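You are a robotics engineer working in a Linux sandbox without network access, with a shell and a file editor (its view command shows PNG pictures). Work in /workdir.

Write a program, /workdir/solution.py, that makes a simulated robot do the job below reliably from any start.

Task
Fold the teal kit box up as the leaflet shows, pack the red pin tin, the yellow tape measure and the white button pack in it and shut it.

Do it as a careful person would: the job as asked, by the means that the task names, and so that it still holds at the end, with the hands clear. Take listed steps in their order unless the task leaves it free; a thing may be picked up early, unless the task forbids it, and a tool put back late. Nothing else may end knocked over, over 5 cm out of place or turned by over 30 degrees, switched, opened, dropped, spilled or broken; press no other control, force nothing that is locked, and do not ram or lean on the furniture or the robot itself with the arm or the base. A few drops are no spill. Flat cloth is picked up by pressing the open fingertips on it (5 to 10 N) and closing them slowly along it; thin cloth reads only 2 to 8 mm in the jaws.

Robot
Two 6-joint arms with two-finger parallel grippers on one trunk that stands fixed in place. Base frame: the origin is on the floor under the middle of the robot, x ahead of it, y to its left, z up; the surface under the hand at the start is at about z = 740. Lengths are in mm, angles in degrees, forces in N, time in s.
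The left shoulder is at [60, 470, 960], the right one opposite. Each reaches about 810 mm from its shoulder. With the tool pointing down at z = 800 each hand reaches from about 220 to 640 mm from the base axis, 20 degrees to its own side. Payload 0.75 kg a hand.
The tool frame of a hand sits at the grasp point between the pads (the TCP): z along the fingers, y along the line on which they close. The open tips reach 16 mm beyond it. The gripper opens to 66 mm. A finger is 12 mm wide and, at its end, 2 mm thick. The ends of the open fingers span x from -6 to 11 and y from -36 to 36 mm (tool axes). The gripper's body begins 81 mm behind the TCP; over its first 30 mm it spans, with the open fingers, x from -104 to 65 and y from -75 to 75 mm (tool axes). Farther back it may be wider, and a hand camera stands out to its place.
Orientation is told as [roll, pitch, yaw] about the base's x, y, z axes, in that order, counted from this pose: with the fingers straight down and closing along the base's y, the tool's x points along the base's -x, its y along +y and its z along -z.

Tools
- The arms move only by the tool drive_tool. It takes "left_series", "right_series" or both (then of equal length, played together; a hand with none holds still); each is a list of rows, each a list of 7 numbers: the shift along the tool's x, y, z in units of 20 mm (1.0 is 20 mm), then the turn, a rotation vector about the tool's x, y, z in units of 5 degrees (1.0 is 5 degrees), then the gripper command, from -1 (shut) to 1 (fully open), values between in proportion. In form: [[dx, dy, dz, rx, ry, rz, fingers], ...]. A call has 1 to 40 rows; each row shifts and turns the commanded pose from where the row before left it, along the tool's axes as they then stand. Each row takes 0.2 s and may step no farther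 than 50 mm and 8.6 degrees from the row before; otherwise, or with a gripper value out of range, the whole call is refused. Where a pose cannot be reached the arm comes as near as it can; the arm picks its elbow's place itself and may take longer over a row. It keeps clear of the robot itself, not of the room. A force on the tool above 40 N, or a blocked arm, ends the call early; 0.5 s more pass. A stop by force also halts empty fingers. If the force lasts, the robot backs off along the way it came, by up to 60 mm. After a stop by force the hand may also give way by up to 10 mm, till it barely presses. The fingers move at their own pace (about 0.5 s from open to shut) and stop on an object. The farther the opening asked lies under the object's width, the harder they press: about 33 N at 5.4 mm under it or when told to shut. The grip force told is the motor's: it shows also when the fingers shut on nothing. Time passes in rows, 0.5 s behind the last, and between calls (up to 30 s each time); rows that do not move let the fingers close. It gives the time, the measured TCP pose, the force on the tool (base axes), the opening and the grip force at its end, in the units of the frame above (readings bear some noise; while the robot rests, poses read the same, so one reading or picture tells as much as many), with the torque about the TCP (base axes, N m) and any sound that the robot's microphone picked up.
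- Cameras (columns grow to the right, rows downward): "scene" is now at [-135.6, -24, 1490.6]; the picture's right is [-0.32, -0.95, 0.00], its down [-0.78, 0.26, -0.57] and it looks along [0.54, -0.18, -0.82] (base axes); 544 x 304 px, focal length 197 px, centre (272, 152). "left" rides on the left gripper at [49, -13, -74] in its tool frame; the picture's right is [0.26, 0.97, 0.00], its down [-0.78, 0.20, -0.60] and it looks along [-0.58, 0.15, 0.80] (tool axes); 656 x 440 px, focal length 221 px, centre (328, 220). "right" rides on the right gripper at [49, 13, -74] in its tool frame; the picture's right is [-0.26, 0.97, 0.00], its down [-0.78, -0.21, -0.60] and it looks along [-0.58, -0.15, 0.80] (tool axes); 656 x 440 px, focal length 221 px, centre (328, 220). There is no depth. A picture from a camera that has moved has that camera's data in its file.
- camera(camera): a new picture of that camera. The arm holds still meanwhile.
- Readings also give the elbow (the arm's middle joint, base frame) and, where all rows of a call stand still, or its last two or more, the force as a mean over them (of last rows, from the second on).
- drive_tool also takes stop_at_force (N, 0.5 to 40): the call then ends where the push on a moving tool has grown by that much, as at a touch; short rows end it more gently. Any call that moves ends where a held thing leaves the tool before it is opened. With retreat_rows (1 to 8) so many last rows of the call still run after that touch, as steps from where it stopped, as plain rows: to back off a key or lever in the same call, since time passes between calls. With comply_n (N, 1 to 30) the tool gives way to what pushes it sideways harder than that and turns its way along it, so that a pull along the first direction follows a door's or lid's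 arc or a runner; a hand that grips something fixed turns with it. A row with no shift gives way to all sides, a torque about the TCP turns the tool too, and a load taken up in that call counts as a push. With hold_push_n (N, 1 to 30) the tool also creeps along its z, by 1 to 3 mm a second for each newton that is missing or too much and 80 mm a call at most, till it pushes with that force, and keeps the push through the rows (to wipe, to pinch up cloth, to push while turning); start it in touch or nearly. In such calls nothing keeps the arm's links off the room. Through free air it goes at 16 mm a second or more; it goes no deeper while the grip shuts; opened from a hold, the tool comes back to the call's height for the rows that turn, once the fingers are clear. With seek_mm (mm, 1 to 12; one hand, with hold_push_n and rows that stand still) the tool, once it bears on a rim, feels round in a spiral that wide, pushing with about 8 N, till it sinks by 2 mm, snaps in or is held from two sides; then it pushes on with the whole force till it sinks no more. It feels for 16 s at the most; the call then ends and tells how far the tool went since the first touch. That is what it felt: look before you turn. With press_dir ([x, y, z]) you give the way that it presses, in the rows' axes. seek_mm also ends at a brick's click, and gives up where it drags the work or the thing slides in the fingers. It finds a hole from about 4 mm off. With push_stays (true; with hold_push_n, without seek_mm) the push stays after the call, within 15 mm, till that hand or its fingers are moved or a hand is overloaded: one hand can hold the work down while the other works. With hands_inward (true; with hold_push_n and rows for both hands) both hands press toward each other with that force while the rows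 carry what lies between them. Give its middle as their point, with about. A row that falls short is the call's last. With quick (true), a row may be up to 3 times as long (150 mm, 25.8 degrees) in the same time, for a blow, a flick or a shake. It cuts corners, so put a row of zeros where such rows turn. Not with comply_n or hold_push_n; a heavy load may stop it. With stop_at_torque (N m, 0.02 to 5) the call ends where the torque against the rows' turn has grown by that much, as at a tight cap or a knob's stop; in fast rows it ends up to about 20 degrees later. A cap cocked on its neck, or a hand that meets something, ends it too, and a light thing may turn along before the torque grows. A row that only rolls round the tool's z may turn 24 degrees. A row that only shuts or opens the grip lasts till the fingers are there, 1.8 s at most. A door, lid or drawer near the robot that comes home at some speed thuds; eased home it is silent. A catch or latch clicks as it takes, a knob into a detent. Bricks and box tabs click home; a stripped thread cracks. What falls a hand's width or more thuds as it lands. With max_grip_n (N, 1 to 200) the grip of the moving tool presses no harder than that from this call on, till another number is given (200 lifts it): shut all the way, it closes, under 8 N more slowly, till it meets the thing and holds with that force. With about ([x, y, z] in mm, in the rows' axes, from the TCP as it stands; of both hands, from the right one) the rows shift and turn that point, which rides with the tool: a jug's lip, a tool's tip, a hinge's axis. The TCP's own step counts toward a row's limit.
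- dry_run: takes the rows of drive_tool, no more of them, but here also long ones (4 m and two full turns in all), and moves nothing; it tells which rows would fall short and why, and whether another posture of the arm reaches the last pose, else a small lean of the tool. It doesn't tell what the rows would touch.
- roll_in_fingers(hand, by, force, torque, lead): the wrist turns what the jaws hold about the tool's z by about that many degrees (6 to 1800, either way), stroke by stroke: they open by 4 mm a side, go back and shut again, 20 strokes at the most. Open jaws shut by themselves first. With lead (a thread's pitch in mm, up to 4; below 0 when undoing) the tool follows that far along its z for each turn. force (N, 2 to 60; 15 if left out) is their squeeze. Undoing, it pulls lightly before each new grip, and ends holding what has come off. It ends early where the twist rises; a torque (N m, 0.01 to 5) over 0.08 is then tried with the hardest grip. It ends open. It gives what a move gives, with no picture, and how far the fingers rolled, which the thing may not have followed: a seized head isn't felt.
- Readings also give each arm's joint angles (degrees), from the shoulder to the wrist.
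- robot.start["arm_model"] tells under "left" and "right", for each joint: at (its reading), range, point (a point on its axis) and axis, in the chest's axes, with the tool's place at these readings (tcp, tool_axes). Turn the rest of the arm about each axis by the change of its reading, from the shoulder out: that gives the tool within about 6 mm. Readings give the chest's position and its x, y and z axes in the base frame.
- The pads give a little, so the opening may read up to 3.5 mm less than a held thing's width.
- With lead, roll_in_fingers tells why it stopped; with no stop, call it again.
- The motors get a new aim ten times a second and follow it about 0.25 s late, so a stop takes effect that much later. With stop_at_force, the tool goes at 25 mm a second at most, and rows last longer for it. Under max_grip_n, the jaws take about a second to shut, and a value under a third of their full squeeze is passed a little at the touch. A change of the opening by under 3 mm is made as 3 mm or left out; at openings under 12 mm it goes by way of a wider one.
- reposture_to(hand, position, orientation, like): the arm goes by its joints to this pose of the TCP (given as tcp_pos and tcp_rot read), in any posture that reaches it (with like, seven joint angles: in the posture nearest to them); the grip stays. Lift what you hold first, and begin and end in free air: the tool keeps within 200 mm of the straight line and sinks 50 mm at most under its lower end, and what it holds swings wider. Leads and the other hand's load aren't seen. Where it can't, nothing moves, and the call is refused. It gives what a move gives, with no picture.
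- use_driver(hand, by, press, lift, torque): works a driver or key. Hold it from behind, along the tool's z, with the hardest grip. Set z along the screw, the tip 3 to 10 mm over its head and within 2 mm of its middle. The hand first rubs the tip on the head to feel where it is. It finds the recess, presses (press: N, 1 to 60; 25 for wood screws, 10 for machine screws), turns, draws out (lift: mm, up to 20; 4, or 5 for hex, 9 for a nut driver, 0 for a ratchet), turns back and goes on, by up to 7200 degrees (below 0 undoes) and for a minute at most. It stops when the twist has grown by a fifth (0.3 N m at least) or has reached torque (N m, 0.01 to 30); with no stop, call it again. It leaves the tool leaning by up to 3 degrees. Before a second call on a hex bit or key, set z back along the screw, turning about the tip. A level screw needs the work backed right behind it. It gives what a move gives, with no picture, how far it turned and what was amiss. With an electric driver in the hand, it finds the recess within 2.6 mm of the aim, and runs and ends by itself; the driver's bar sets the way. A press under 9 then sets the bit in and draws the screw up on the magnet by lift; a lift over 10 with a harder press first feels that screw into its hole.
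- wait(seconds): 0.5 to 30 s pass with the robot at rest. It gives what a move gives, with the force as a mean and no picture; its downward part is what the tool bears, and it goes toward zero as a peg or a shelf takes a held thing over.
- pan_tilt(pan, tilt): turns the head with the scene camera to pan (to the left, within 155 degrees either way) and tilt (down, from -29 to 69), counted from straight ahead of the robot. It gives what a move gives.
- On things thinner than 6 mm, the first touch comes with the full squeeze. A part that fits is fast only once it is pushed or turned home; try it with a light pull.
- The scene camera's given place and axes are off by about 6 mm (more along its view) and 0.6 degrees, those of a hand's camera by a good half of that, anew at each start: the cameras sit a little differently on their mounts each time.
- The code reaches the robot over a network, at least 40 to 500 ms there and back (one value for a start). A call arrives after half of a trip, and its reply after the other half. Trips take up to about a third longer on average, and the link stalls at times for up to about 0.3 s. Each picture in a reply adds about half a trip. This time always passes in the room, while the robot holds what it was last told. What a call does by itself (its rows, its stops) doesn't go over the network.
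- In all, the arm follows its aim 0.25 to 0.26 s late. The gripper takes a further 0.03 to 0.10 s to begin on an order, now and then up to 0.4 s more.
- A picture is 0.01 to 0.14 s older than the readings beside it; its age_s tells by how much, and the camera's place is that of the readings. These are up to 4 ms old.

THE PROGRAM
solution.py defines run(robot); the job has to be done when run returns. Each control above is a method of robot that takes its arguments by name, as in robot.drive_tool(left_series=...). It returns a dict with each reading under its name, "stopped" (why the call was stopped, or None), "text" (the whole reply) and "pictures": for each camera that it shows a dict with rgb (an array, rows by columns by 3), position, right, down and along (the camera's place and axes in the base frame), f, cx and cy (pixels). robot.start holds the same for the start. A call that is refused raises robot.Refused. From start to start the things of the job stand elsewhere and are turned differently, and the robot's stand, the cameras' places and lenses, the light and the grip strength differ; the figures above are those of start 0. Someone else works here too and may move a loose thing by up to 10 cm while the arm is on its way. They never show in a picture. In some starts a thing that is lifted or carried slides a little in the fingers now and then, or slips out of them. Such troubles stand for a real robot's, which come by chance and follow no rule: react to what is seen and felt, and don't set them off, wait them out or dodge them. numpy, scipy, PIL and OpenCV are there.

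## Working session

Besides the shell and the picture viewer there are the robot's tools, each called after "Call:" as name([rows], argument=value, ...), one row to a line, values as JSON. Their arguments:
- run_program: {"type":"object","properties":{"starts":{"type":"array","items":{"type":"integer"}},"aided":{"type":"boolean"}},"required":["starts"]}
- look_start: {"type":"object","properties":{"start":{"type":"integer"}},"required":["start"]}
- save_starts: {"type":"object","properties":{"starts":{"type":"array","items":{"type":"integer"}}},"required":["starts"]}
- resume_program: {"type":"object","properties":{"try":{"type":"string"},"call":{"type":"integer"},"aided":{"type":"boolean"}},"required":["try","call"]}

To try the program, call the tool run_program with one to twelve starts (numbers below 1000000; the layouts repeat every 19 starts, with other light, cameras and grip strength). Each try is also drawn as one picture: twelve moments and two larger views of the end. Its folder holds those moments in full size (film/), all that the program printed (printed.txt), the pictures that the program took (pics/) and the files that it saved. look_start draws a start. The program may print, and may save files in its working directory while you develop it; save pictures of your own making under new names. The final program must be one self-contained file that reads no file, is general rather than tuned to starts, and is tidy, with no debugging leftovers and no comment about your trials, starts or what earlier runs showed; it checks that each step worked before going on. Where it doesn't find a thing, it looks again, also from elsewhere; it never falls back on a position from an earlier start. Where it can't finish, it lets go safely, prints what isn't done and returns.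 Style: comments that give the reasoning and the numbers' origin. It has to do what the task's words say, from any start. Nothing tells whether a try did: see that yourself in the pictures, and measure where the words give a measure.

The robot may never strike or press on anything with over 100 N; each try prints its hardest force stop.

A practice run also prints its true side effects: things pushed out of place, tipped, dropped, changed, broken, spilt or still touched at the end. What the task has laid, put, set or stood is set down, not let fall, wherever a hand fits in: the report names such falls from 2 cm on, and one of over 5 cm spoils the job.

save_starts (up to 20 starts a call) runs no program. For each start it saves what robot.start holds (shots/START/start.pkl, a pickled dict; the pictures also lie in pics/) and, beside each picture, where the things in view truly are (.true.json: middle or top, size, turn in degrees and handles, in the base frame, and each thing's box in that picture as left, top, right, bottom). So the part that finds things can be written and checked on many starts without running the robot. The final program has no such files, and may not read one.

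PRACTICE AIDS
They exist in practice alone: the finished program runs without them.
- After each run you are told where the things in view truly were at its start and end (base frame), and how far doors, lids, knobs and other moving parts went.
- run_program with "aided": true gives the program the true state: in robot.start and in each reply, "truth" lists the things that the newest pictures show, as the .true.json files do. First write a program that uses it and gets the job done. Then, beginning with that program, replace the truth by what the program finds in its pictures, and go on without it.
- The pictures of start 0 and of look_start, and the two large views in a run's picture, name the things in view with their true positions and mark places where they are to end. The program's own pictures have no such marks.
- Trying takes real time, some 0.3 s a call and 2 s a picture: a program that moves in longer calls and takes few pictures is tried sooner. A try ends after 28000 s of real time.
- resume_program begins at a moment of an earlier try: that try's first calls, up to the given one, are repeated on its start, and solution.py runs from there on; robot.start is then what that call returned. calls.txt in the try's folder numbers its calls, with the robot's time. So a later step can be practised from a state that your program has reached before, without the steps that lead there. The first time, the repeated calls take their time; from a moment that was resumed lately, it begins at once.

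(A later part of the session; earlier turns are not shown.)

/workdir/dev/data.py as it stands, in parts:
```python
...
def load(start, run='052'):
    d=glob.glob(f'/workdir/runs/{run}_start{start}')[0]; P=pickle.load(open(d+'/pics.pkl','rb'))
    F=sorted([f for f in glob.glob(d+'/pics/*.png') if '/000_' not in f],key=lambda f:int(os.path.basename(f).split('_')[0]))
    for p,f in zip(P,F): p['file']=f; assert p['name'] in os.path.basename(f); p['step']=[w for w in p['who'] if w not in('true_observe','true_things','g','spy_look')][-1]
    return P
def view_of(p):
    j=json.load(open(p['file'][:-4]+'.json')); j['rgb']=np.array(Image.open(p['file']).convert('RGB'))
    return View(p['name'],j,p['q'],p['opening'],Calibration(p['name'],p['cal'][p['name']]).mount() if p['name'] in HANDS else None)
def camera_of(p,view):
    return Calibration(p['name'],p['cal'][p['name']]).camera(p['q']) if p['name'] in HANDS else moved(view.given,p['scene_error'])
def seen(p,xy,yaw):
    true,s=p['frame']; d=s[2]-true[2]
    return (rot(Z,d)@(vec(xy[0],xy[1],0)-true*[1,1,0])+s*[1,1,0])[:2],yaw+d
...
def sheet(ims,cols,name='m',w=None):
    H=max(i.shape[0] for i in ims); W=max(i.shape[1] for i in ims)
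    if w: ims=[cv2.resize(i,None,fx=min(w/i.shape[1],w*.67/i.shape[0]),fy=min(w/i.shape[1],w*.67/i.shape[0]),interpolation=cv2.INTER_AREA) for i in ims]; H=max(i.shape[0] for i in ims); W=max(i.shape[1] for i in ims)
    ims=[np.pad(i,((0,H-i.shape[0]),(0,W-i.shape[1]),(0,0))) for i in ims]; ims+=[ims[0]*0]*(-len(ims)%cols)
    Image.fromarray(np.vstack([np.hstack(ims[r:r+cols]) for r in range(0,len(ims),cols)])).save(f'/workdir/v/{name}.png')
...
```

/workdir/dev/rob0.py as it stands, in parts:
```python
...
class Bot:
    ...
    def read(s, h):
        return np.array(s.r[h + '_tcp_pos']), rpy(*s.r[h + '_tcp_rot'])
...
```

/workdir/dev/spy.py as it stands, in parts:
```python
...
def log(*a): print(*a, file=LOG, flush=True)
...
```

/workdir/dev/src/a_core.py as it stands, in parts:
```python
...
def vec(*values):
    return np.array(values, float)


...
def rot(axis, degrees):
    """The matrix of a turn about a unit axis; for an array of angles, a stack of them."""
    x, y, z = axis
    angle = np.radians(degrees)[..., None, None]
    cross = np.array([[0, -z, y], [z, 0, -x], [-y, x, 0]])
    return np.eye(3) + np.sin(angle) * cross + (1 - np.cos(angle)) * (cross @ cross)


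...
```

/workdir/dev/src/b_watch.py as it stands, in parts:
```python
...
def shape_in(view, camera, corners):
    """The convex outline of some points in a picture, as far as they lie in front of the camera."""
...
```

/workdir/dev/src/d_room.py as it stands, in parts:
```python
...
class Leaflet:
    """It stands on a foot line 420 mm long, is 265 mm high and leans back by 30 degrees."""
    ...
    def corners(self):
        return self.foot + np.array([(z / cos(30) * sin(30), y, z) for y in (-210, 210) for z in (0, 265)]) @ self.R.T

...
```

```bash
cd /workdir/dev; cat spy.py truth.py stub.py all.sh data.py lib.py
```

```text
# ------------------------------- development only -------------------------------
import pickle, glob, time, sys, types, traceback
np.set_printoptions(suppress=True, precision=1, linewidth=200)
T0 = time.time()
LOG = open('log.txt', 'w')
def log(*a): print(*a, file=LOG, flush=True)
SHORT = {'left side': 'near', 'right side': 'far', 'left front ear': 'near front ear', 'right front ear': 'far front ear', 'left back ear': 'near back ear',
         'right back ear': 'far back ear', 'front wall': 'front', 'wall top': 'top', 'inner wall': 'inner', 'back wall': 'back', 'lid': 'lid', 'left lid wing': 'near wing', 'right lid wing': 'far wing'}
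ABBR = {'far': 'F', 'near': 'N', 'front': 'fr', 'top': 'to', 'inner': 'in', 'back': 'ba', 'lid': 'li', 'tuck': 'tu', 'far wing': 'Fw', 'near wing': 'Nw', 'far front ear': 'Ff', 'near front ear': 'Nf', 'far back ear': 'Fb', 'near back ear': 'Nb'}
class Spy:
    def __init__(s, robot, n=0):
        s.robot = robot; s.start = robot.start; s.Refused = robot.Refused; s.n = n; s.truth = robot.start.get('truth'); s.last = robot.start; s.bad = 0; s.known = {}; s.things = {}; s.shown = {}; s.note()
    def __getattr__(s, name):
        def call(**kw):
            r = getattr(s.robot, name)(**kw); s.n += 1; s.truth = r.get('truth', s.truth); s.note()
            if 'left_tcp_pos' in r: s.last = r
            if r.get('t', 0) > VARIANT.get('limit', 1e9) or time.time() - T0 > VARIANT.get('wall', 1e9): raise RuntimeError('time cap')
            extra = [l for l in r['text'].split('\n') if not l.startswith(('t:', 'left_', 'right_', 'chest', 'left joints', 'right joints', 'head', 'taken', 'stops so far'))]
            if extra: log('   !', s.n, str(extra)[:220])
            return r
        return call
    def note(s):
        for t in s.truth or []:
            s.things[t['name']] = t
            if t['name'] == 'teal kit box': s.known.update(x=t['centre'][0], y=t['centre'][1], yaw=t['yaw'], z=t['centre'][2], tilt=t['tilt'])
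            elif 'now' in t and t['name'].startswith('teal'): s.known[SHORT.get(t['name'][13:], 'tuck')] = t['now']
    def state(s): return {k: v for k, v in s.known.items() if k not in ('z', 'tilt')}
    def brief(s, full=False):
        out = [f'{ABBR.get(k, k)}={v:g}' for k, v in s.known.items() if (abs(v) > .5 and (k != 'z' or v > 742) if full else abs(v - s.shown.get(k, 0)) >= 1)]
        s.shown.update({k: v for k, v in s.known.items() if full or abs(v - s.shown.get(k, 0)) >= 1}); return ' '.join(out)
JOB = None
def who():
    skip = ('play', 'spy_play', 'move', 'fly', 'follow', 'who', '<listcomp>', '<dictcomp>', 'spy_look', 'look')
    return next(f'{f.name}' for f in traceback.extract_stack()[::-1] if f.name not in skip)
_play = Body.play
def spy_play(self, paths, free=False, **options):
    done = _play(self, paths, free, **options); box = JOB.box if JOB else None; parts = []
    for h in paths:
        a = self.arms[h]; R = box.R if box else np.eye(3)
        parts.append(f"{h[0]} {np.round(box.local(a.pose.p) if box else a.pose.p).astype(int)} e{(a.pose.p - a.goal.p + a.ahead) @ R} F{np.round(a.force @ R).astype(int)} o{a.opening:.0f} g{self.reply[h + '_gripper_force']:.0f}")
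    log(' ', self.robot.n, who(), *parts, '|', self.robot.brief()); return done
Body.play = spy_play
PICS = []
_look = Body.look
def spy_look(self, name):
    view = _look(self, name)
    PICS.append(dict(n=self.robot.n, name=name, q=view.q, opening=view.opening, truth=dict(self.robot.known), things=dict(self.robot.things), who=[f.name for f in traceback.extract_stack()[-5:-1]], prior=JOB.box.state if JOB and JOB.box else None,
                     cal={h: a.cal.values for h, a in self.arms.items()}, arms={h: (a.q, a.opening) for h, a in self.arms.items()}, scene_error=self.scene_error, frame=getattr(JOB, 'frame', None), asked=getattr(JOB, 'asked', None)))
    return view
Body.look = spy_look
def timed(cls, name, show=lambda *a: ''):
    f = getattr(cls, name)
    def g(self, *a, **k):
        t = time.process_time(); log(f'>{name}', *[x for x in a if isinstance(x, (str, int, float, np.ndarray))]); r = f(self, *a, **k)
        if show(r) != '': log(f'<{name}', show(r), f'cpu {time.process_time() - t:.1f}')
        return r
    setattr(cls, name, g)
timed(Placer, 'best_placing', lambda r: str(r)); timed(Folder, 'stroke'); timed(Folder, 'lift'); timed(Tray, 'push_ear'); timed(Tray, 'roll_front'); timed(Tray, 'crease_front'); timed(Lid, 'raise_back'); timed(Lid, 'push_shut'); timed(Packer, 'pack')
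_choose = Placer.choose
def spy_choose(self, step):
    r = _choose(self, step); log('  margin', step.__qualname__.split('.')[0], round(r[0], 1)); return r
Placer.choose = spy_choose
def _mod():
    m = types.ModuleType('solmod'); sys.modules['solmod'] = m
    for k, v in list(globals().items()):
        if isinstance(v, type) and v.__module__ in (__name__, 'solmod', 'builtins') and k[0].isupper(): v.__module__ = 'solmod'; setattr(m, k, v)
def save(job, name):
    _mod(); body = job.body; r, rep = body.robot, body.reply; body.robot = None; body.reply = {k: v for k, v in rep.items() if k != 'pictures'}
    pickle.dump((r.n, r.known, r.things, job), open(f'ck_{name}.pkl', 'wb')); body.robot = r; body.reply = rep; log('CHECKPOINT', name, 'call', r.n, 't', rep['t'], r.brief(True))
def job_from(robot, run, name):
    global JOB
    _mod(); n, known, things, JOB = pickle.load(open(glob.glob(f'/workdir/runs/{run}*/ck_{name}.pkl')[0], 'rb'))
    JOB.body.robot = Spy(robot, n); JOB.body.robot.known = {**known, **JOB.body.robot.known}; JOB.body.robot.things = {**things, **JOB.body.robot.things}; return JOB
def to_seen(job, p, yaw):
    """true frame -> the frame of the calibration"""
    true, seen = job.frame; d = seen[2] - true[2]
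    return (rot(Z, d) @ (vec(p[0], p[1], 0) - true * [1, 1, 0]) + seen * [1, 1, 0])[:2], yaw + d
def true_observe(self, *hands):
    r = self.body.robot
    for h in hands: self.body.look(h)
    if len(hands) != 1: self.body.look('scene')
    st = r.state(); p, yaw = to_seen(self, (st['x'], st['y']), st['yaw'])
    self.box = self.box.but(st).placed((*p, yaw)); log('   ->', r.n, r.brief(True))
    if 'box leaflet' in r.things:
        t = r.things['box leaflet']; p, yaw = to_seen(self, vec(*t['centre']) - rot(Z, t['yaw'] + 90) @ X * 96, t['yaw'] + 90); self.leaflet = Leaflet(p, yaw)
    elif self.leaflet is None: self.leaflet = Leaflet((max(self.box['x'] + 151, 474), 140), 0)
    if 'notions board' not in r.things and self.board is None: self.board = Board((450, -240), 0)
    if 'notions board' in r.things:
        t = r.things['notions board']; self.board = Board(*to_seen(self, t['centre'], t['yaw']))
Room.observe = true_observe
def true_things(self):
    self.body.look('right'); self.things = {}
    for name in SIZES:
        if name not in self.body.robot.things: self.body.look('scene')
        t = self.body.robot.things[name]; p, yaw = to_seen(self, t['centre'], t['yaw']); self.things[name] = Thing(name, (*p, t['foot_top_z'][0]), yaw)
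        log('   thing', name, t['centre'], t['yaw'], t['tilt'])
Room.find_things = true_things
def begin(robot):
    global JOB
    JOB = job = Job(Body(Spy(robot))); misses = job.survey(); st = job.body.robot.state()
    job.frame = (vec(st['x'], st['y'], st['yaw']), job.box.placing)
    log('SURVEY', *job.frame, [(len(r), np.median(abs(r)).round(2).item()) for r in misses]); [log(a.cal.values) for a in job.arms.values()]
    job.observe(); return job
def layout_of(robot):
    t = next(t for t in robot.start['truth'] if t['name'] == 'teal kit box')
    return int(np.argmin(length(np.load('/workdir/dev/trueposes.npy')[:, :3] - [*t['centre'][:2], t['yaw']])))
def stages(job, first='fold_sides', last=None):
    names = ['fold_sides', 'fold_ears', 'lock_front', 'fold_flaps', 'stand_back', 'pack_all', 'shut']
    for name in names[names.index(first):names.index(last) + 1 if last else None]:
        try:
            getattr(job, name)(); save(job, name)
        except Exception as e:
            log(traceback.format_exc()); print('failed in', name, repr(e)[:70], round(job.body.reply['t']))
            if 'time cap' in repr(e): break
            try:
                for h in HANDS: job.let_go(h, 60)
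                job.observe(*HANDS)
            except Exception: log(traceback.format_exc()); break
        finally: pickle.dump(PICS, open('pics.pkl', 'wb'))
    print(job.body.robot.brief(True), 'wall', round(time.time() - T0))
# kinematic dry run of the whole job: python3 stub.py STARTS...
import os, sys, pickle, json, glob, time
os.makedirs('/tmp/off', exist_ok=True); os.chdir('/tmp/off')
exec(open('/workdir/solution.py').read())
TP = np.load('/workdir/dev/trueposes.npy')
class Kin:
    Refused = Exception
    def __init__(s, n):
        s.start = pickle.load(open(f'/workdir/shots/{n}/start.pkl', 'rb')); s.pose = {h: read_pose(s.start, h) for h in HANDS}; s.open = {h: 66 for h in HANDS}; s.t = 0; s.pics = 0
        s.start['truth'] = [t for f in glob.glob(f'/workdir/shots/{n}/pics/*.true.json') for t in json.load(open(f))['things']]
    def reply(s):
        r = dict(stopped=None, text='t: 0', t=s.t)
        for h, (p, R) in s.pose.items():
            r.update({h + '_tcp_pos': p, h + '_tcp_rot': Rotation.from_matrix(R @ FINGERS_DOWN).as_euler('xyz', degrees=True), h + '_opening': s.open[h], h + '_contact_force': np.zeros(3), h + '_gripper_force': 5})
        return r
    def drive_tool(s, **kw):
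        for h in HANDS:
            for row in kw.get(h + '_series', []):
                p, R = s.pose[h]; s.pose[h] = (p + R @ np.array(row[:3]) * 20, R @ turn_by(np.array(row[3:6]) * 5)); s.open[h] = (row[6] + 1) * 33
                assert length(np.array(row[:3])) <= 2.5 and length(np.array(row[3:6])) <= 1.72
        s.t += 0.2 * len(kw.get('left_series', kw.get('right_series'))) + 0.7
        return s.reply()
    def camera(s, camera): s.pics += 1; return {**s.reply(), 'pictures': s.start['pictures']}
def give(self, q, pose): return _give(self, q, pose) * (np.ndim(q) > 1)
_give = Arm.give; Arm.give = give
def observe(self, *hands):
    self.body.looked = True; self.body.robot.robot.pics += len(hands)
    if self.box['inner'] == 103: self.body.heard += 'click'; self.box = self.box.but(far=89, near=89)
    for w in ('far wing', 'near wing', 'tuck', 'far', 'near'):
        if self.box[w] == 85: self.box = self.box.but({w: 91})
Room.observe = observe
_slide = Placer.slide
def slide(self, placing): self.slides.append((who(), np.round(placing).astype(int).tolist())); _slide(self, placing)
Placer.slide = slide
for n in map(int, sys.argv[1:]):
    LOG = open(f'log{n}.txt', 'w'); t0 = time.time()
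    robot = Kin(n); JOB = job = Job(Body(Spy(robot))); job.slides = []
    for a in job.arms.values(): a.lag[:] = 0; a.learn = lambda b: None
    job.box = Box(dict(zip(('x', 'y', 'yaw'), TP[n][:3]))); job.frame = (job.box.placing,) * 2
    T = job.body.robot.things
    T.setdefault('box leaflet', dict(centre=(632, 147, 0) if n == 16 else (max(TP[n][0] + 247, 570), 140, 0), yaw=-90))
    if 'notions board' not in T: T['notions board'] = dict(centre=(vec(*T['red pin tin']['centre']) + T['white button pack']['centre']) / 2, yaw=T['red pin tin']['yaw'] - 3)
    t = T['box leaflet']; job.leaflet = Leaflet(vec(*t['centre']) - rot(Z, t['yaw'] + 90) @ X * 96, t['yaw'] + 90)
    t = T.get('notions board'); job.board = Board(t['centre'], t['yaw'])
    for k in SIZES:
        if k not in T: T[k] = dict(centre=2 * vec(*t['centre']) - next(T[o]['centre'] for o in SIZES if o in T and o[0] != 'y') if k[0] != 'y' else t['centre'], yaw=t['yaw'], tilt=0, foot_top_z=[749, 769])
    for h in HANDS[::-1]: job.body.fly(h, job.PARK[h])
    save = lambda *a: None
    try: stages(job)
    except Exception as e: print('ERR', repr(e))
    print(n, 'foot', round(job.leaflet.foot[0]), 'calls', job.body.robot.n, 't', round(robot.t), 'pics', robot.pics, 'cpu', round(time.time() - t0), np.round(TP[n][:3]), [s[1] for s in job.slides])
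cd /workdir/dev; (python3 stub.py 0 1 2 3 4 5 6 7 8 16 > /tmp/a.txt 2>&1 &  python3 stub.py 9 10 11 12 13 14 15 17 18 > /tmp/b.txt 2>&1; wait); cat /tmp/a.txt /tmp/b.txt | grep -v '^x=\|^done' | cut -c1-250 | sed 's/, /,/g'
exec(open('/workdir/dev/lib.py').read())
import json
from PIL import Image
def load(start, run='052'):
    d=glob.glob(f'/workdir/runs/{run}_start{start}')[0]; P=pickle.load(open(d+'/pics.pkl','rb'))
    F=sorted([f for f in glob.glob(d+'/pics/*.png') if '/000_' not in f],key=lambda f:int(os.path.basename(f).split('_')[0]))
    for p,f in zip(P,F): p['file']=f; assert p['name'] in os.path.basename(f); p['step']=[w for w in p['who'] if w not in('true_observe','true_things','g','spy_look')][-1]
    return P
def view_of(p):
    j=json.load(open(p['file'][:-4]+'.json')); j['rgb']=np.array(Image.open(p['file']).convert('RGB'))
    return View(p['name'],j,p['q'],p['opening'],Calibration(p['name'],p['cal'][p['name']]).mount() if p['name'] in HANDS else None)
def camera_of(p,view):
    return Calibration(p['name'],p['cal'][p['name']]).camera(p['q']) if p['name'] in HANDS else moved(view.given,p['scene_error'])
def seen(p,xy,yaw):
    true,s=p['frame']; d=s[2]-true[2]
    return (rot(Z,d)@(vec(xy[0],xy[1],0)-true*[1,1,0])+s*[1,1,0])[:2],yaw+d
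def true_box(p):
    st={k:v for k,v in p['truth'].items() if k not in('z','tilt')}; xy,yaw=seen(p,(st['x'],st['y']),st['yaw']); return Box(st).placed((*xy,yaw))
def draw(view,camera,box,im=None,col=(255,255,0),s=1):
    im=np.ascontiguousarray(cv2.resize(view.rgb.astype(np.float32),None,fx=s,fy=s,interpolation=cv2.INTER_CUBIC).clip(0,255).astype(np.uint8)) if im is None else im
    o=Outline(view,camera,box)
    for at in [view.project(camera,box.at(*f,n)) for n,f in zip(o.names,o.flat)]: cv2.circle(im,tuple(np.round((at+.5)*s-.5).astype(int).tolist()),0,col,-1)
    return im
def sheet(ims,cols,name='m',w=None):
    H=max(i.shape[0] for i in ims); W=max(i.shape[1] for i in ims)
    if w: ims=[cv2.resize(i,None,fx=min(w/i.shape[1],w*.67/i.shape[0]),fy=min(w/i.shape[1],w*.67/i.shape[0]),interpolation=cv2.INTER_AREA) for i in ims]; H=max(i.shape[0] for i in ims); W=max(i.shape[1] for i in ims)
    ims=[np.pad(i,((0,H-i.shape[0]),(0,W-i.shape[1]),(0,0))) for i in ims]; ims+=[ims[0]*0]*(-len(ims)%cols)
    Image.fromarray(np.vstack([np.hstack(ims[r:r+cols]) for r in range(0,len(ims),cols)])).save(f'/workdir/v/{name}.png')
def label(im,t): cv2.putText(im,t,(3,16),0,.55,(255,80,80),2); return im
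import glob, pickle, sys, os, time
for f in sorted(glob.glob('/workdir/dev/src/*.py')): exec(compile(open(f).read(), f, 'exec'))
VARIANT = dict(side=(170, 200, 20), tries=2, tuck=(48, 42, 115), limit=1650, wall=7400, G=16)
np.set_printoptions(suppress=True, precision=1, linewidth=200)
```

```bash
cd /workdir/dev; cat trk.py; cat lg sec
```

```text
exec(open('/workdir/dev/data.py').read())
ABBR = {'far': 'F', 'near': 'N', 'front': 'fr', 'top': 'to', 'inner': 'in', 'back': 'ba', 'lid': 'li', 'tuck': 'tu', 'far wing': 'Fw', 'near wing': 'Nw', 'far front ear': 'Ff', 'near front ear': 'Nf', 'far back ear': 'Fb', 'near back ear': 'Nb'}
def groups(P):
    G=[]
    for i,p in enumerate(P):
        p['i']=i
        if 'true_observe' not in p['who']: continue
        if G and G[-1][-1]['n']==p['n']-1 and G[-1][-1]['name']!='scene' and p['name'] not in [g['name'] for g in G[-1]]: G[-1].append(p)
        else: G.append([p])
    return G
def cases(s,run='052'):
    """each observation on its own: prior = what the program expected"""
    last=None
    for g in groups(load(s,run)):
        true=true_box(g[-1]); prior=Box(g[0]['prior']); doubt={**dict.fromkeys(CREASES,4.),'x':6.,'y':6.,'yaw':2.5}
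        if last is not None:
            for k in CREASES:
                if abs(prior[k]-last[k])>.01: doubt[k]=25.
        if g[0]['step'] in('lift','stroke'):
            tip=prior.local(Calibration(g[0]['name'],g[0]['cal'][g[0]['name']]).tip(g[0]['q'])[0])
            doubt['tuck' if tip[1]>250 else ('far' if tip[0]>0 else 'near')+(' wing' if tip[1]>150 else '')]=25.
            if g[0]['step']=='stroke':
                for e in EARS:
                    if doubt[PANELS[e].parent]>20: doubt[e]=20.
        if last is not None and last['front']>86 and last['top']+last['inner']>172 and g[0]['step']!='lock_front':
            for k in ('far','near','front','top','inner',*EARS[2:]): doubt[k]=1.
        last=true; yield g,prior,doubt,true
def one(g,prior,doubt,wide=0):
    views=[view_of(p) for p in g]; sights=[(v,camera_of(p,v)) for v,p in zip(views,g)]
    t=g[-1]['things'].get('box leaflet')
    if t:
        L=Leaflet(*seen(g[-1],vec(*t['centre'])-rot(Z,t['yaw']+90)@X*96,t['yaw']+90))
        for v,c in sights: L.blank_out(v,c)
    t=time.process_time(); r=follow_box(sights,prior,doubt,wide); return sights,r,time.process_time()-t
if __name__=='__main__':
  for s in map(int,sys.argv[1:]):
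    E=[];T=[]
    for g,prior,doubt,true in cases(s):
        if g[-1]['truth']['z']>743 or g[-1]['truth']['tilt']>1: continue
        sights,(box,err,cam,share,good),t=one(g,prior,doubt); d={k:box[k]-true[k] for k in box.state}; T.append(t)
        d['inner']+=d['top']; d['top']/=3; E.append([*(box.placing-true.placing),share,good])
        bad=[f"{ABBR.get(k,k)} {box[k]:.0f}/{true[k]:.0f}/{prior[k]:.0f}~{err[k]:.0f}" for k,v in d.items() if abs(v)>(4 if k in 'xy' else 2 if k=='yaw' else 7)]
        if bad or share<.5: print(s,g[0]['i'],g[0]['step'],''.join(p['name'][0] for p in g),f'{share:.2f} {good}',' '.join(bad))
    E=np.array(E); print('==',s,len(E),'median abs',np.median(abs(E),0).round(2).tolist(),'cpu',np.mean(T).round(2))
#!/bin/bash
d=$(ls -d /workdir/runs/${1:-}* | tail -1); echo $d; sed 's/  */ /g; s/\[ /[/g; s/ \]/]/g' $d/log.txt | cut -c1-${2:-260}; tail -c 1500 $d/printed.txt
#!/bin/bash
# sec RUNDIR_SUFFIX from-regex lines width
sed 's/  */ /g; s/\[ /[/g; s/ \]/]/g' $(ls -d /workdir/runs/$1* | tail -1)/log.txt | awk -v n=${3:-30} "/$2/{f=1} f&&c<n{print; c++}" | sed 's/\.\([] ]\)/\1/g' | cut -c1-${4:-130}
```

```bash
cd /workdir/runs; for r in 040 044 046 048 049 050 051 052 053 054 055; do ls -d ${r}_* 2>/dev/null | wc -l | tr '\n' ' '; d=$(ls -d ${r}_* | head -1); echo $r $(for d in $(ls -d ${r}_*); do tail -1 $d/printed.txt 2>/dev/null | grep -o 'wall [0-9]*' ; tail -1 $d/calls.txt | cut -c1-40; done | head -6 | tr '\n' ' '); done; cat /workdir/dev/deck4.py | head -60
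```

```text
8 040 387 900.4 s camera 280 564.4 s camera 157 352.8 s camera 390 793.2 s camera 352 742.1 s camera 226 374.4 s camera
5 044 98 185.6 s camera 147 270.6 s drive_tool 80 147.6 s camera 97 172.1 s camera 142 270.1 s drive_tool
1 046 486 889.2 s camera
1 048 452 818.9 s camera
1 049 425 783.1 s camera
1 050 401 751.9 s camera
12 051 wall 9840 29 77.9 s camera wall 9787 29 73.9 s camera wall 9738 27 59.6 s camera
12 052 wall 5852 765 1500.2 s camera wall 5142 652 1356.9 s drive_tool wall 6343 905 1650.5 s drive_tool
2 053 235 74.3 s dry_run 338 50.3 s dry_run
2 054 1 5.7 s drive_tool 1 5.7 s drive_tool
1 055 114 24.3 s dry_run
exec(open('/workdir/dev/lib.py').read())
P=[s for f in glob.glob('/workdir/runs/055_*/probe.pkl') for s in pickle.load(open(f,'rb'))]
from collections import Counter
C=Counter(); rows=[]
s=np.array([[-2.4,31.3,-10.2,14.1],[-7.8,32.6,-66.1,34.8],[-5.5,48.4,-104.5,32.6],[-73,6.7,-118.9,31.9],[52.3,0,-97.9,12.2]]); s=np.vstack([s,s*[1,-1,1,1]])
def dist(pts,X0=171.4,Z0=832):
    b=np.stack([pts[...,0]-X0,pts[...,2]-Z0],-1); return length(np.maximum(b,0))+np.minimum(b.max(-1),0)
for h,line,text in P:
    m=re.search(r'\(row (\d+): ([^;]*);\s*short by ([\d.]+) mm',text); C[m.group(2) if m else text[:30]]+=1
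    ok = m is None
    if m and ('body' not in m.group(2) or int(m.group(1))<=9): continue
    p,R,o=line[-1 if ok else int(m.group(1))-9]; q=Calibration(h).joints(p,R); j=chain(h,q)[2]; W,E=j[3][0],j[2][0]
    rows.append((ok,(dist(p+s[:,:3]@R.T)-s[:,3]).min(),dist(W+(E-W)*np.linspace(0,1,12)[:,None]).min()-65,*q,*p,*W,*E))
print(C); rows=np.array(rows); b=rows[rows[:,0]==0]; print(b[b[:,1:3].min(1)>8].round().astype(int)[:30]); g=rows[rows[:,0]==1]; print(g[np.argsort(g[:,-3]+g[:,-1]*.5)][:12].round().astype(int))
```

```bash
cd /workdir/runs; python3 - <<'E'
import re,glob,collections
for s in (31,33,47):
    d=glob.glob(f'052_start{s}')[0]
    T={}
    for l in open(d+'/calls.txt'):
        m=re.match(r'\s*(\d+)\s+([\d.]+) s\s+(\w+)',l)
        if m: T[int(m[1])]=(float(m[2]),m[3])
    who={}
    for l in open(d+'/log.txt'):
        m=re.match(r'\s+(\d+) (\w+) [lr] ',l)
        if m: who[int(m[1])]=m[2]
        if l.startswith('CHECKPOINT'): print(l[:60].strip())
    C=collections.Counter();N=collections.Counter()
    for n in sorted(T):
        if n-1 in T:
            k='camera' if T[n][1]=='camera' else who.get(n,who.get(n+1,'?'))
            C[k]+=T[n][0]-T[n-1][0];N[k]+=1
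    print(s,[(k,round(v),N[k]) for k,v in C.most_common()])
E
head -5 052_start31/calls.txt
```

```text
CHECKPOINT fold_sides call 157 t 343.7 x=420 y=61 yaw=7 Nf=-
CHECKPOINT fold_ears call 243 t 495.4 x=423 y=61 yaw=7 Nf=84
CHECKPOINT lock_front call 320 t 643.0 x=422 y=61 yaw=7 in=8
CHECKPOINT fold_flaps call 519 t 1080.6 x=425 y=-28 yaw=-5 i
CHECKPOINT pack_all call 654 t 1319.2 x=429 y=-18 yaw=-5 in=
31 [('go', 210, 68), ('lift', 198, 113), ('catch_rim', 172, 25), ('stroke', 168, 69), ('push_shut', 99, 47), ('push_ear', 96, 40), ('pack', 77, 51), ('let_go', 66, 20), ('lean_over', 55, 21), ('slide', 55, 36), ('survey', 49, 12), ('roll_front', 47, 22), ('camera', 36, 147), ('lift_lid', 35, 14), ('crease_front', 28, 14), ('both', 27, 22), ('set_astride', 26, 20), ('press', 22, 10), ('get_under_front', 15, 7), ('lock_front', 9, 3), ('press_ridge', 8, 3)]
CHECKPOINT fold_sides call 285 t 579.5 x=401 y=231 yaw=-5 F=
CHECKPOINT fold_ears call 412 t 779.7 x=342 y=1 yaw=7 F=77.4
CHECKPOINT lock_front call 511 t 949.4 x=367 y=25 yaw=-1 fr=
CHECKPOINT fold_flaps call 696 t 1303.0 x=365 y=-35 yaw=-10
CHECKPOINT pack_all call 808 t 1498.5 x=368 y=-33 yaw=-10 fr
33 [('go', 332, 90), ('stroke', 179, 80), ('lift', 176, 113), ('slide', 161, 97), ('catch_rim', 153, 23), ('push_ear', 96, 43), ('push_shut', 87, 44), ('survey', 58, 15), ('pack', 56, 36), ('let_go', 53, 17), ('crease_front', 46, 25), ('lean_over', 45, 19), ('roll_front', 43, 22), ('lift_lid', 31, 12), ('both', 25, 22), ('set_astride', 23, 20), ('press', 21, 10), ('camera', 20, 196), ('get_under_front', 19, 10), ('lock_front', 11, 4), ('press_ridge', 9, 5), ('?', 2, 1)]
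CHECKPOINT fold_sides call 159 t 336.0 x=383 y=230 yaw=-13 N
CHECKPOINT fold_ears call 305 t 565.2 x=359 y=121 yaw=6 N=76
CHECKPOINT lock_front call 390 t 717.8 x=364 y=127 yaw=6 fr=
CHECKPOINT fold_flaps call 704 t 1421.9 x=373 y=107 yaw=-11
47 [('go', 273, 77), ('lift', 262, 153), ('catch_rim', 261, 39), ('stroke', 159, 72), ('slide', 144, 86), ('push_ear', 95, 40), ('lean_over', 73, 28), ('pack', 61, 40), ('survey', 60, 14), ('roll_front', 49, 25), ('let_go', 46, 12), ('lift_lid', 33, 13), ('camera', 29, 165), ('crease_front', 28, 14), ('set_astride', 19, 15), ('press', 17, 8), ('get_under_front', 17, 10), ('press_ridge', 10, 5), ('lock_front', 9, 3), ('?', 2, 1)]
1 3.5 s drive_tool
2 7.4 s drive_tool
3 7.6 s camera
4 11.0 s drive_tool
5 11.2 s camera
```

```bash
cd /workdir/dev; grep -n '^>\|^<\|->\|CHECK' ../runs/052_start31/log.txt | sed 's/  */ /g' | cut -c1-150 | head -130
```

```text
17: -> 26 x=381 y=90 yaw=17
20: -> 28 x=381 y=90 yaw=17
23: -> 30 x=381 y=90 yaw=17
25:>lift far left 0
39: -> 44 x=371 y=89 yaw=19 F=1.5
41:>lift far left 0
52: -> 55 x=363 y=86 yaw=21 F=21.3
54:>lift far left 0
63: -> 64 x=344 y=78 yaw=22 F=33.3
65:>stroke far left 0 170 200 20
74: -> 73 x=342 y=76 yaw=21 F=77 Ff=-5 Fb=-5
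76:>stroke far left 0 170 200 20
85: -> 82 x=338 y=73 yaw=20 F=82.8 Ff=-6.8 Fb=-7
87:>best_placing
88:<best_placing [396. 60. 5.] cpu 2.9
91: -> 87 x=338 y=73 yaw=20 F=82.8 Ff=-6.8 Fb=-7
106: -> 104 x=396 y=59 yaw=9 F=82.6 Ff=-6.8 Fb=-7
110: -> 107 x=396 y=59 yaw=9 F=82.6 Ff=-6.8 Fb=-7
112:>lift near left 55
120: -> 115 x=397 y=59 yaw=9 F=82.6 Ff=-6.8 Fb=-7
122:>lift near left 55
134: -> 127 x=392 y=58 yaw=8 N=21 F=82.5 Ff=-6.8 Fb=-7
136:>lift near left 55
145: -> 136 x=404 y=60 yaw=7 N=40.5 F=82.3 Ff=-6.8 Fb=-7
147:>stroke near left 55 170 200 20
160: -> 148 x=412 y=63 yaw=7 Nf=-20.4 N=78.4 Nb=-20.4 F=82.1 Ff=-6.8 Fb=-7
162:>stroke near left 55 170 200 20
172: -> 157 x=420 y=61 yaw=7 Nf=-21.3 N=81.4 Nb=-21.3 F=82.1 Ff=-6.8 Fb=-7
173:CHECKPOINT fold_sides call 157 t 343.7 x=420 y=61 yaw=7 Nf=-21.3 N=81.4 Nb=-21.3 F=82.1 Ff=-6.8 Fb=-7
177: -> 162 x=420 y=61 yaw=7 Nf=-21.3 N=81.4 Nb=-21.3 F=82.1 Ff=-6.8 Fb=-7
179:>push_ear far back ear 63
194: -> 179 x=421 y=63 yaw=7 Nf=-21.3 N=81.3 Nb=-21.3 F=78.5 Ff=-6.8 Fb=75.7
198: -> 184 x=421 y=63 yaw=7 Nf=-21.3 N=81.3 Nb=-21.3 F=78.5 Ff=-6.8 Fb=75.7
200:>push_ear near back ear 55
215: -> 201 x=421 y=63 yaw=7 Nf=-21.2 N=77.9 Nb=76.3 F=78.5 Ff=-6.9 Fb=75.6
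219: -> 206 x=421 y=63 yaw=7 Nf=-21.2 N=77.9 Nb=76.3 F=78.5 Ff=-6.9 Fb=75.6
221:>push_ear far front ear 55
236: -> 223 x=422 y=62 yaw=7 Nf=-21.2 N=77.9 Nb=76.3 F=76.5 Ff=81.5 Fb=75.6
240: -> 228 x=422 y=62 yaw=7 Nf=-21.2 N=77.9 Nb=76.3 F=76.5 Ff=81.5 Fb=75.6
242:>push_ear near front ear 55
255: -> 243 x=423 y=61 yaw=7 Nf=84.3 N=77.5 Nb=76.3 F=76.5 Ff=81.4 Fb=75.6
256:CHECKPOINT fold_ears call 243 t 495.4 x=423 y=61 yaw=7 Nf=84.3 N=77.5 Nb=76.3 F=76.5 Ff=81.4 Fb=75.6
260: -> 248 x=423 y=61 yaw=7 Nf=84.3 N=77.5 Nb=76.3 F=76.5 Ff=81.4 Fb=75.6
262:>crease_front
293: -> 281 x=426 y=60 yaw=7 in=1.4 Nf=84.1 N=77.5 to=56 fr=8.4 Nb=76.2 F=82.8 Ff=81.5 Fb=75.6
296: -> 285 x=426 y=60 yaw=7 in=1.4 Nf=84.1 N=77.5 to=56 fr=8.4 Nb=76.2 F=82.8 Ff=81.5 Fb=75.6
300:>roll_front 16
324: -> 311 x=422 y=61 yaw=7 in=99.5 Nf=89.6 N=88.7 to=79.5 fr=89.5 Nb=76 F=88.7 Ff=89.6 Fb=75.4
332: -> 320 x=422 y=61 yaw=7 in=88.3 Nf=89.6 N=89.3 to=90.9 fr=89.4 Nb=76 F=89.3 Ff=89.6 Fb=75.4
333:CHECKPOINT lock_front call 320 t 643.0 x=422 y=61 yaw=7 in=88.3 Nf=89.6 N=89.3 to=90.9 fr=89.4 Nb=76 F=89.3 Ff=89.6 Fb=75.4
337: -> 323 x=422 y=61 yaw=7 in=88.3 Nf=89.6 N=89.3 to=90.9 fr=89.4 Nb=76 F=89.3 Ff=89.6 Fb=75.4
339:>lift far wing left -205
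354: -> 338 x=413 y=58 yaw=8 in=88.3 Nf=89.6 N=89.3 to=90.9 fr=89.4 Nb=76 F=89.3 Ff=89.6 Fb=75.4 Fw=2.5
356:>lift far wing left -205
370: -> 352 x=407 y=58 yaw=9 in=88.3 Nf=89.6 N=89.3 to=90.9 fr=89.4 Nb=76 F=89.3 Ff=89.6 Fb=75.4 Fw=24.4
372:>lift far wing left -205
382: -> 362 x=396 y=51 yaw=9 in=88.3 Nf=89.6 N=89.3 to=90.9 fr=89.4 Nb=76 F=89.3 Ff=89.6 Fb=75.3 Fw=32.2
384:>lift far wing left -205
393: -> 371 x=384 y=47 yaw=7 in=88.3 Nf=89.6 N=89.3 to=90.9 fr=89.4 Nb=75.9 F=89.3 Ff=89.6 Fb=75.3 Fw=53.2
395:>stroke far wing left -205 165 24 14
406: -> 382 x=382 y=43 yaw=6 in=88.3 Nf=89.6 N=89.3 to=90.9 fr=89.4 Nb=75.9 F=89.3 Ff=89.6 Fb=75.3 Fw=87.9
408:>stroke far wing left -205 165 24 14
416: -> 390 x=379 y=38 yaw=6 in=88.3 Nf=89.6 N=89.3 to=90.9 fr=89.4 Nb=75.9 F=89.3 Ff=89.6 Fb=75.3 Fw=90.1
418:>best_placing
419:<best_placing [384. 40. 0.] cpu 1.7
422: -> 395 x=379 y=38 yaw=6 in=88.3 Nf=89.6 N=89.3 to=90.9 fr=89.4 Nb=75.9 F=89.3 Ff=89.6 Fb=75.3 Fw=90.1
435: -> 410 x=388 y=38 yaw=3 in=88.3 Nf=89.6 N=89.3 to=90.9 fr=89.4 Nb=75.9 F=89.3 Ff=89.6 Fb=75.3 Fw=90.1
439: -> 413 x=388 y=38 yaw=3 in=88.3 Nf=89.6 N=89.3 to=90.9 fr=89.4 Nb=75.9 F=89.3 Ff=89.6 Fb=75.3 Fw=90.1
441:>lift near wing left 205
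454: -> 426 x=395 y=35 yaw=2 in=88.3 Nf=89.6 N=89.3 to=90.9 fr=89.4 Nb=75.9 F=89.3 Nw=4.7 Ff=89.6 Fb=75.3 Fw=90.1
456:>lift near wing left 205
469: -> 439 x=399 y=35 yaw=2 in=88.3 Nf=89.6 N=89.3 to=90.8 fr=89.4 Nb=75.9 F=89.3 Nw=24.4 Ff=89.6 Fb=75.3 Fw=90
471:>lift near wing left 205
480: -> 448 x=410 y=29 in=88.4 Nf=89.6 N=89.3 to=90.8 fr=89.4 Nb=75.9 F=89.3 Nw=30.4 Ff=89.6 Fb=75.3 Fw=89.9
482:>lift near wing left 205
492: -> 458 x=412 y=24 yaw=-2 in=88.4 Nf=89.6 N=89.3 to=90.8 fr=89.4 Nb=75.8 F=89.3 Nw=52.7 Ff=89.6 Fb=75.2 Fw=89.9
494:>stroke near wing left 205 165 24 14
503: -> 467 x=418 y=23 yaw=-1 in=88.4 Nf=89.6 N=89.3 to=90.8 fr=89.4 Nb=75.8 F=89.3 Nw=90 Ff=89.6 Fb=75.2 Fw=89.9
506: -> 469 x=418 y=23 yaw=-1 in=88.4 Nf=89.6 N=89.3 to=90.8 fr=89.4 Nb=75.8 F=89.3 Nw=90 Ff=89.6 Fb=75.2 Fw=89.9
508:>lift tuck left 0
524: -> 485 x=422 y=17 yaw=-2 in=88.4 Nf=89.6 N=89.3 to=90.8 fr=89.4 Nb=75.8 F=89.3 Nw=90 Ff=89.6 Fb=75.2 Fw=89.9 tu=22.3
526:>lift tuck left 0
537: -> 496 x=422 y=-3 yaw=-3 in=88.4 Nf=89.6 N=89.3 to=90.8 fr=89.4 Nb=75.6 F=89.3 Nw=89.9 Ff=89.6 Fb=75 Fw=89.9 tu=30.9
539:>lift tuck left 0
552: -> 509 x=425 y=-25 yaw=-4 in=88.4 Nf=89.6 N=89.3 to=90.8 fr=89.4 Nb=75.6 F=89.3 Nw=89.9 Ff=89.6 Fb=74.9 Fw=89.9 tu=43.5
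554:>stroke tuck left 0 115 24 14
564: -> 519 x=425 y=-28 yaw=-5 in=88.4 Nf=89.6 N=89.3 to=90.8 fr=89.4 Nb=75.6 F=89.3 Nw=89.9 Ff=89.6 Fb=74.9 Fw=89.9 tu=61.9
565:CHECKPOINT fold_flaps call 519 t 1080.6 x=425 y=-28 yaw=-5 in=88.4 Nf=89.6 N=89.3 to=90.8 fr=89.4 Nb=75.6 F=89.3 Nw=89.9 Ff=89.6 Fb=74.9 Fw=89.9 t
577: -> 525 x=425 y=-28 yaw=-5 in=88.4 Nf=89.6 N=89.3 to=90.8 fr=89.4 Nb=75.6 F=89.3 Nw=89.9 Ff=89.6 Fb=74.9 Fw=89.9 tu=61.9
579:>raise_back near wing
593: -> 539 x=427 y=-28 yaw=-6 in=99.2 Nf=89.9 N=88.6 to=79.8 fr=89.5 Nb=76.4 ba=2.9 F=88.6 Nw=88.4 Ff=89.6 li=11.9 Fb=75.7 Fw=89.9 tu=61.7
595: -> 543 x=427 y=-27 yaw=-6 in=99.2 Nf=89.9 N=88.6 to=79.8 fr=89.5 Nb=76.4 ba=3.1 F=88.6 Nw=88.4 Ff=89.6 li=11.9 Fb=75.7 Fw=89.9 tu=61.7
597:>best_placing
598:<best_placing [426. -20. -5.] cpu 2.4
601: -> 548 x=427 y=-27 yaw=-6 in=99.2 Nf=89.9 N=88.6 to=79.8 fr=89.5 Nb=76.4 ba=3.1 F=88.6 Nw=88.4 Ff=89.9 li=11.9 Fb=75.7 Fw=89.9 tu=61.7
612: -> 561 x=427 y=-20 yaw=-4 in=99.2 Nf=89.9 N=88.6 to=79.8 fr=89.5 Nb=76.3 F=88.6 Nw=88.4 Ff=89.9 li=5.1 Fb=75.7 Fw=89.9 tu=61.6
616: -> 566 x=427 y=-20 yaw=-4 in=99.2 Nf=89.9 N=88.6 to=79.8 fr=89.5 Nb=76.3 F=88.6 Nw=88.4 Ff=89.9 li=5.1 Fb=75.6 Fw=89.9 tu=61.6
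618:>raise_back near wing
630: -> 578 x=430 y=-19 yaw=-5 in=102.4 Nf=89.9 N=88.4 to=76.6 fr=89.6 Nb=76.4 ba=7.8 F=88.4 Nw=88.3 Ff=89.9 li=16.8 Fb=75.7 Fw=89.9 tu=61.6
632: -> 582 x=429 y=-18 yaw=-5 in=102.4 Nf=89.9 N=88.4 to=76.6 fr=89.6 Nb=76.4 ba=7.8 F=88.4 Nw=88.3 Ff=89.9 li=16.7 Fb=75.7 Fw=89.9 tu=61.6
634:>best_placing
635:<best_placing None cpu 1.3
637:>best_placing
638:<best_placing None cpu 1.2
640:>best_placing
641:<best_placing None cpu 1.6
643:>best_placing
644:<best_placing None cpu 1.6
646:>best_placing
647:<best_placing None cpu 1.5
665: -> 587 x=429 y=-18 yaw=-5 in=102.4 Nf=89.9 N=88.4 to=76.6 fr=89.6 Nb=76.4 ba=7.8 F=88.4 Nw=88.3 Ff=89.9 li=16.7 Fb=75.7 Fw=89.9 tu=61.6
667:>pack red pin tin
693: -> 610 x=429 y=-18 yaw=-5 in=102.4 Nf=89.9 N=88.4 to=76.6 fr=89.6 Nb=76.4 ba=7.8 F=88.4 Nw=88.3 Ff=89.9 li=16.7 Fb=75.7 Fw=89.9 tu=61.6
694:>pack white button pack
720: -> 632 x=429 y=-18 yaw=-5 in=102.4 Nf=89.9 N=88.4 to=76.6 fr=89.6 Nb=76.4 ba=7.8 F=88.4 Nw=88.3 Ff=89.9 li=16.7 Fb=75.7 Fw=89.9 tu=61.6
721:>pack yellow tape measure
747: -> 654 x=429 y=-18 yaw=-5 in=102.4 Nf=89.9 N=88.4 to=76.6 fr=89.6 Nb=76.4 ba=7.8 F=88.4 Nw=88.3 Ff=89.9 li=16.7 Fb=75.7 Fw=89.9 tu=61.6
748:CHECKPOINT pack_all call 654 t 1319.2 x=429 y=-18 yaw=-5 in=102.4 Nf=89.9 N=88.4 to=76.6 fr=89.6 Nb=76.4 ba=7.8 F=88.4 Nw=88.3 Ff=89.9 li=16.7 Fb=
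752: -> 659 x=429 y=-18 yaw=-5 in=102.4 Nf=89.9 N=88.4 to=76.6 fr=89.6 Nb=76.4 ba=5.4 F=88.4 Nw=88.3 Ff=89.9 li=14 Fb=75.7 Fw=89.9 tu=61.7
754:>push_shut
796: -> 705 x=406 y=-114 yaw=-3 in=88.6 Nf=89.6 N=89.3 to=90.6 fr=89.4 Nb=75.9 ba=3.5 F=89.3 Nw=88.3 Ff=89.6 li=5.1 Fb=75.2 Fw=89.9 tu=47.8
800: -> 710 x=406 y=-114 yaw=-3 in=88.6 Nf=89.6 N=89.3 to=90.6 fr=89.4 Nb=75.9 ba=3.5 F=89.3 Nw=88.3 Ff=89.6 li=5.1 Fb=75.2 Fw=89.9 tu=47.8
802:>push_shut
848: -> 760 x=366 y=-225 yaw=-6 in=88.1 Nf=89.6 N=89.3 to=91.1 fr=89.4 Nb=75.8 ba=2.5 F=89.3 Nw=88.3 Ff=89.6 li=4.8 Fb=75.1 Fw=89.9 tu=61.8
859: -> 765 x=366 y=-225 yaw=-6 in=88.1 Nf=89.6 N=89.3 to=91.1 fr=89.4 Nb=75.8 ba=2.5 F=89.3 Nw=88.3 Ff=89.6 li=4.8 Fb=75.1 Fw=89.9 tu=61.8
```

```bash
cd /workdir/dev; grep -n '!' ../runs/052_start31/log.txt | sed 's/  */ /g' | cut -c1-200 | head -20; cat > x1.py <<'E'
exec(open('/workdir/dev/data.py').read())
s=int(sys.argv[1]); P=load(s,sys.argv[2] if len(sys.argv)>2 else '052')
ims=[]
ref=P[12] if len(P)>12 else P[-1]
for p in P[:12]:
    p['cal']=ref['cal']; p['scene_error']=ref['scene_error']; p['frame']=ref['frame']
    v=view_of(p); c=camera_of(p,v); im=v.rgb.copy()
    t=ref['things'].get('box leaflet')
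    if t:
        L=Leaflet(*seen(ref,vec(*t['centre'])-rot(Z,t['yaw']+90)@X*96,t['yaw']+90))
        cv2.polylines(im,[shape_in(v,c,L.corners())],True,(255,0,0),1)
    ims.append(im)
sheet(ims,4,w=480)
E
python3 x1.py 31
```

```text
157: ! 146 ['stopped in row 1 (left hand): the force on the tool passed its limit at 47 N (the readings are from after the stop); the commanded pose is now the measured one']
168: ! 154 ['stopped in row 14 (left hand): the force on the tool passed its limit at 41 N (the readings are from after the stop); the commanded pose is now the measured one']
317: ! 304 ['stopped in row 2 (right hand): the held thing left the tool; the commanded pose is now the measured one']
325: ! 312 ['heard: click, click']
758: ! 663 ['stopped in row 9 (left hand): the force on the tool passed its limit at 53 N (the readings are from after the stop); the commanded pose is now the measured one']
760: ! 664 ['stopped in row 4 (left hand): the force on the tool passed its limit at 46 N (the readings are from after the stop); the commanded pose is now the measured one']
809: ! 717 ['stopped in row 8 (left hand): the force on the tool passed its limit at 45 N (the readings are from after the stop); the commanded pose is now the measured one']
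811: ! 718 ['stopped in row 5 (left hand): the force on the tool passed its limit at 40 N (the readings are from after the stop); the commanded pose is now the measured one']
```

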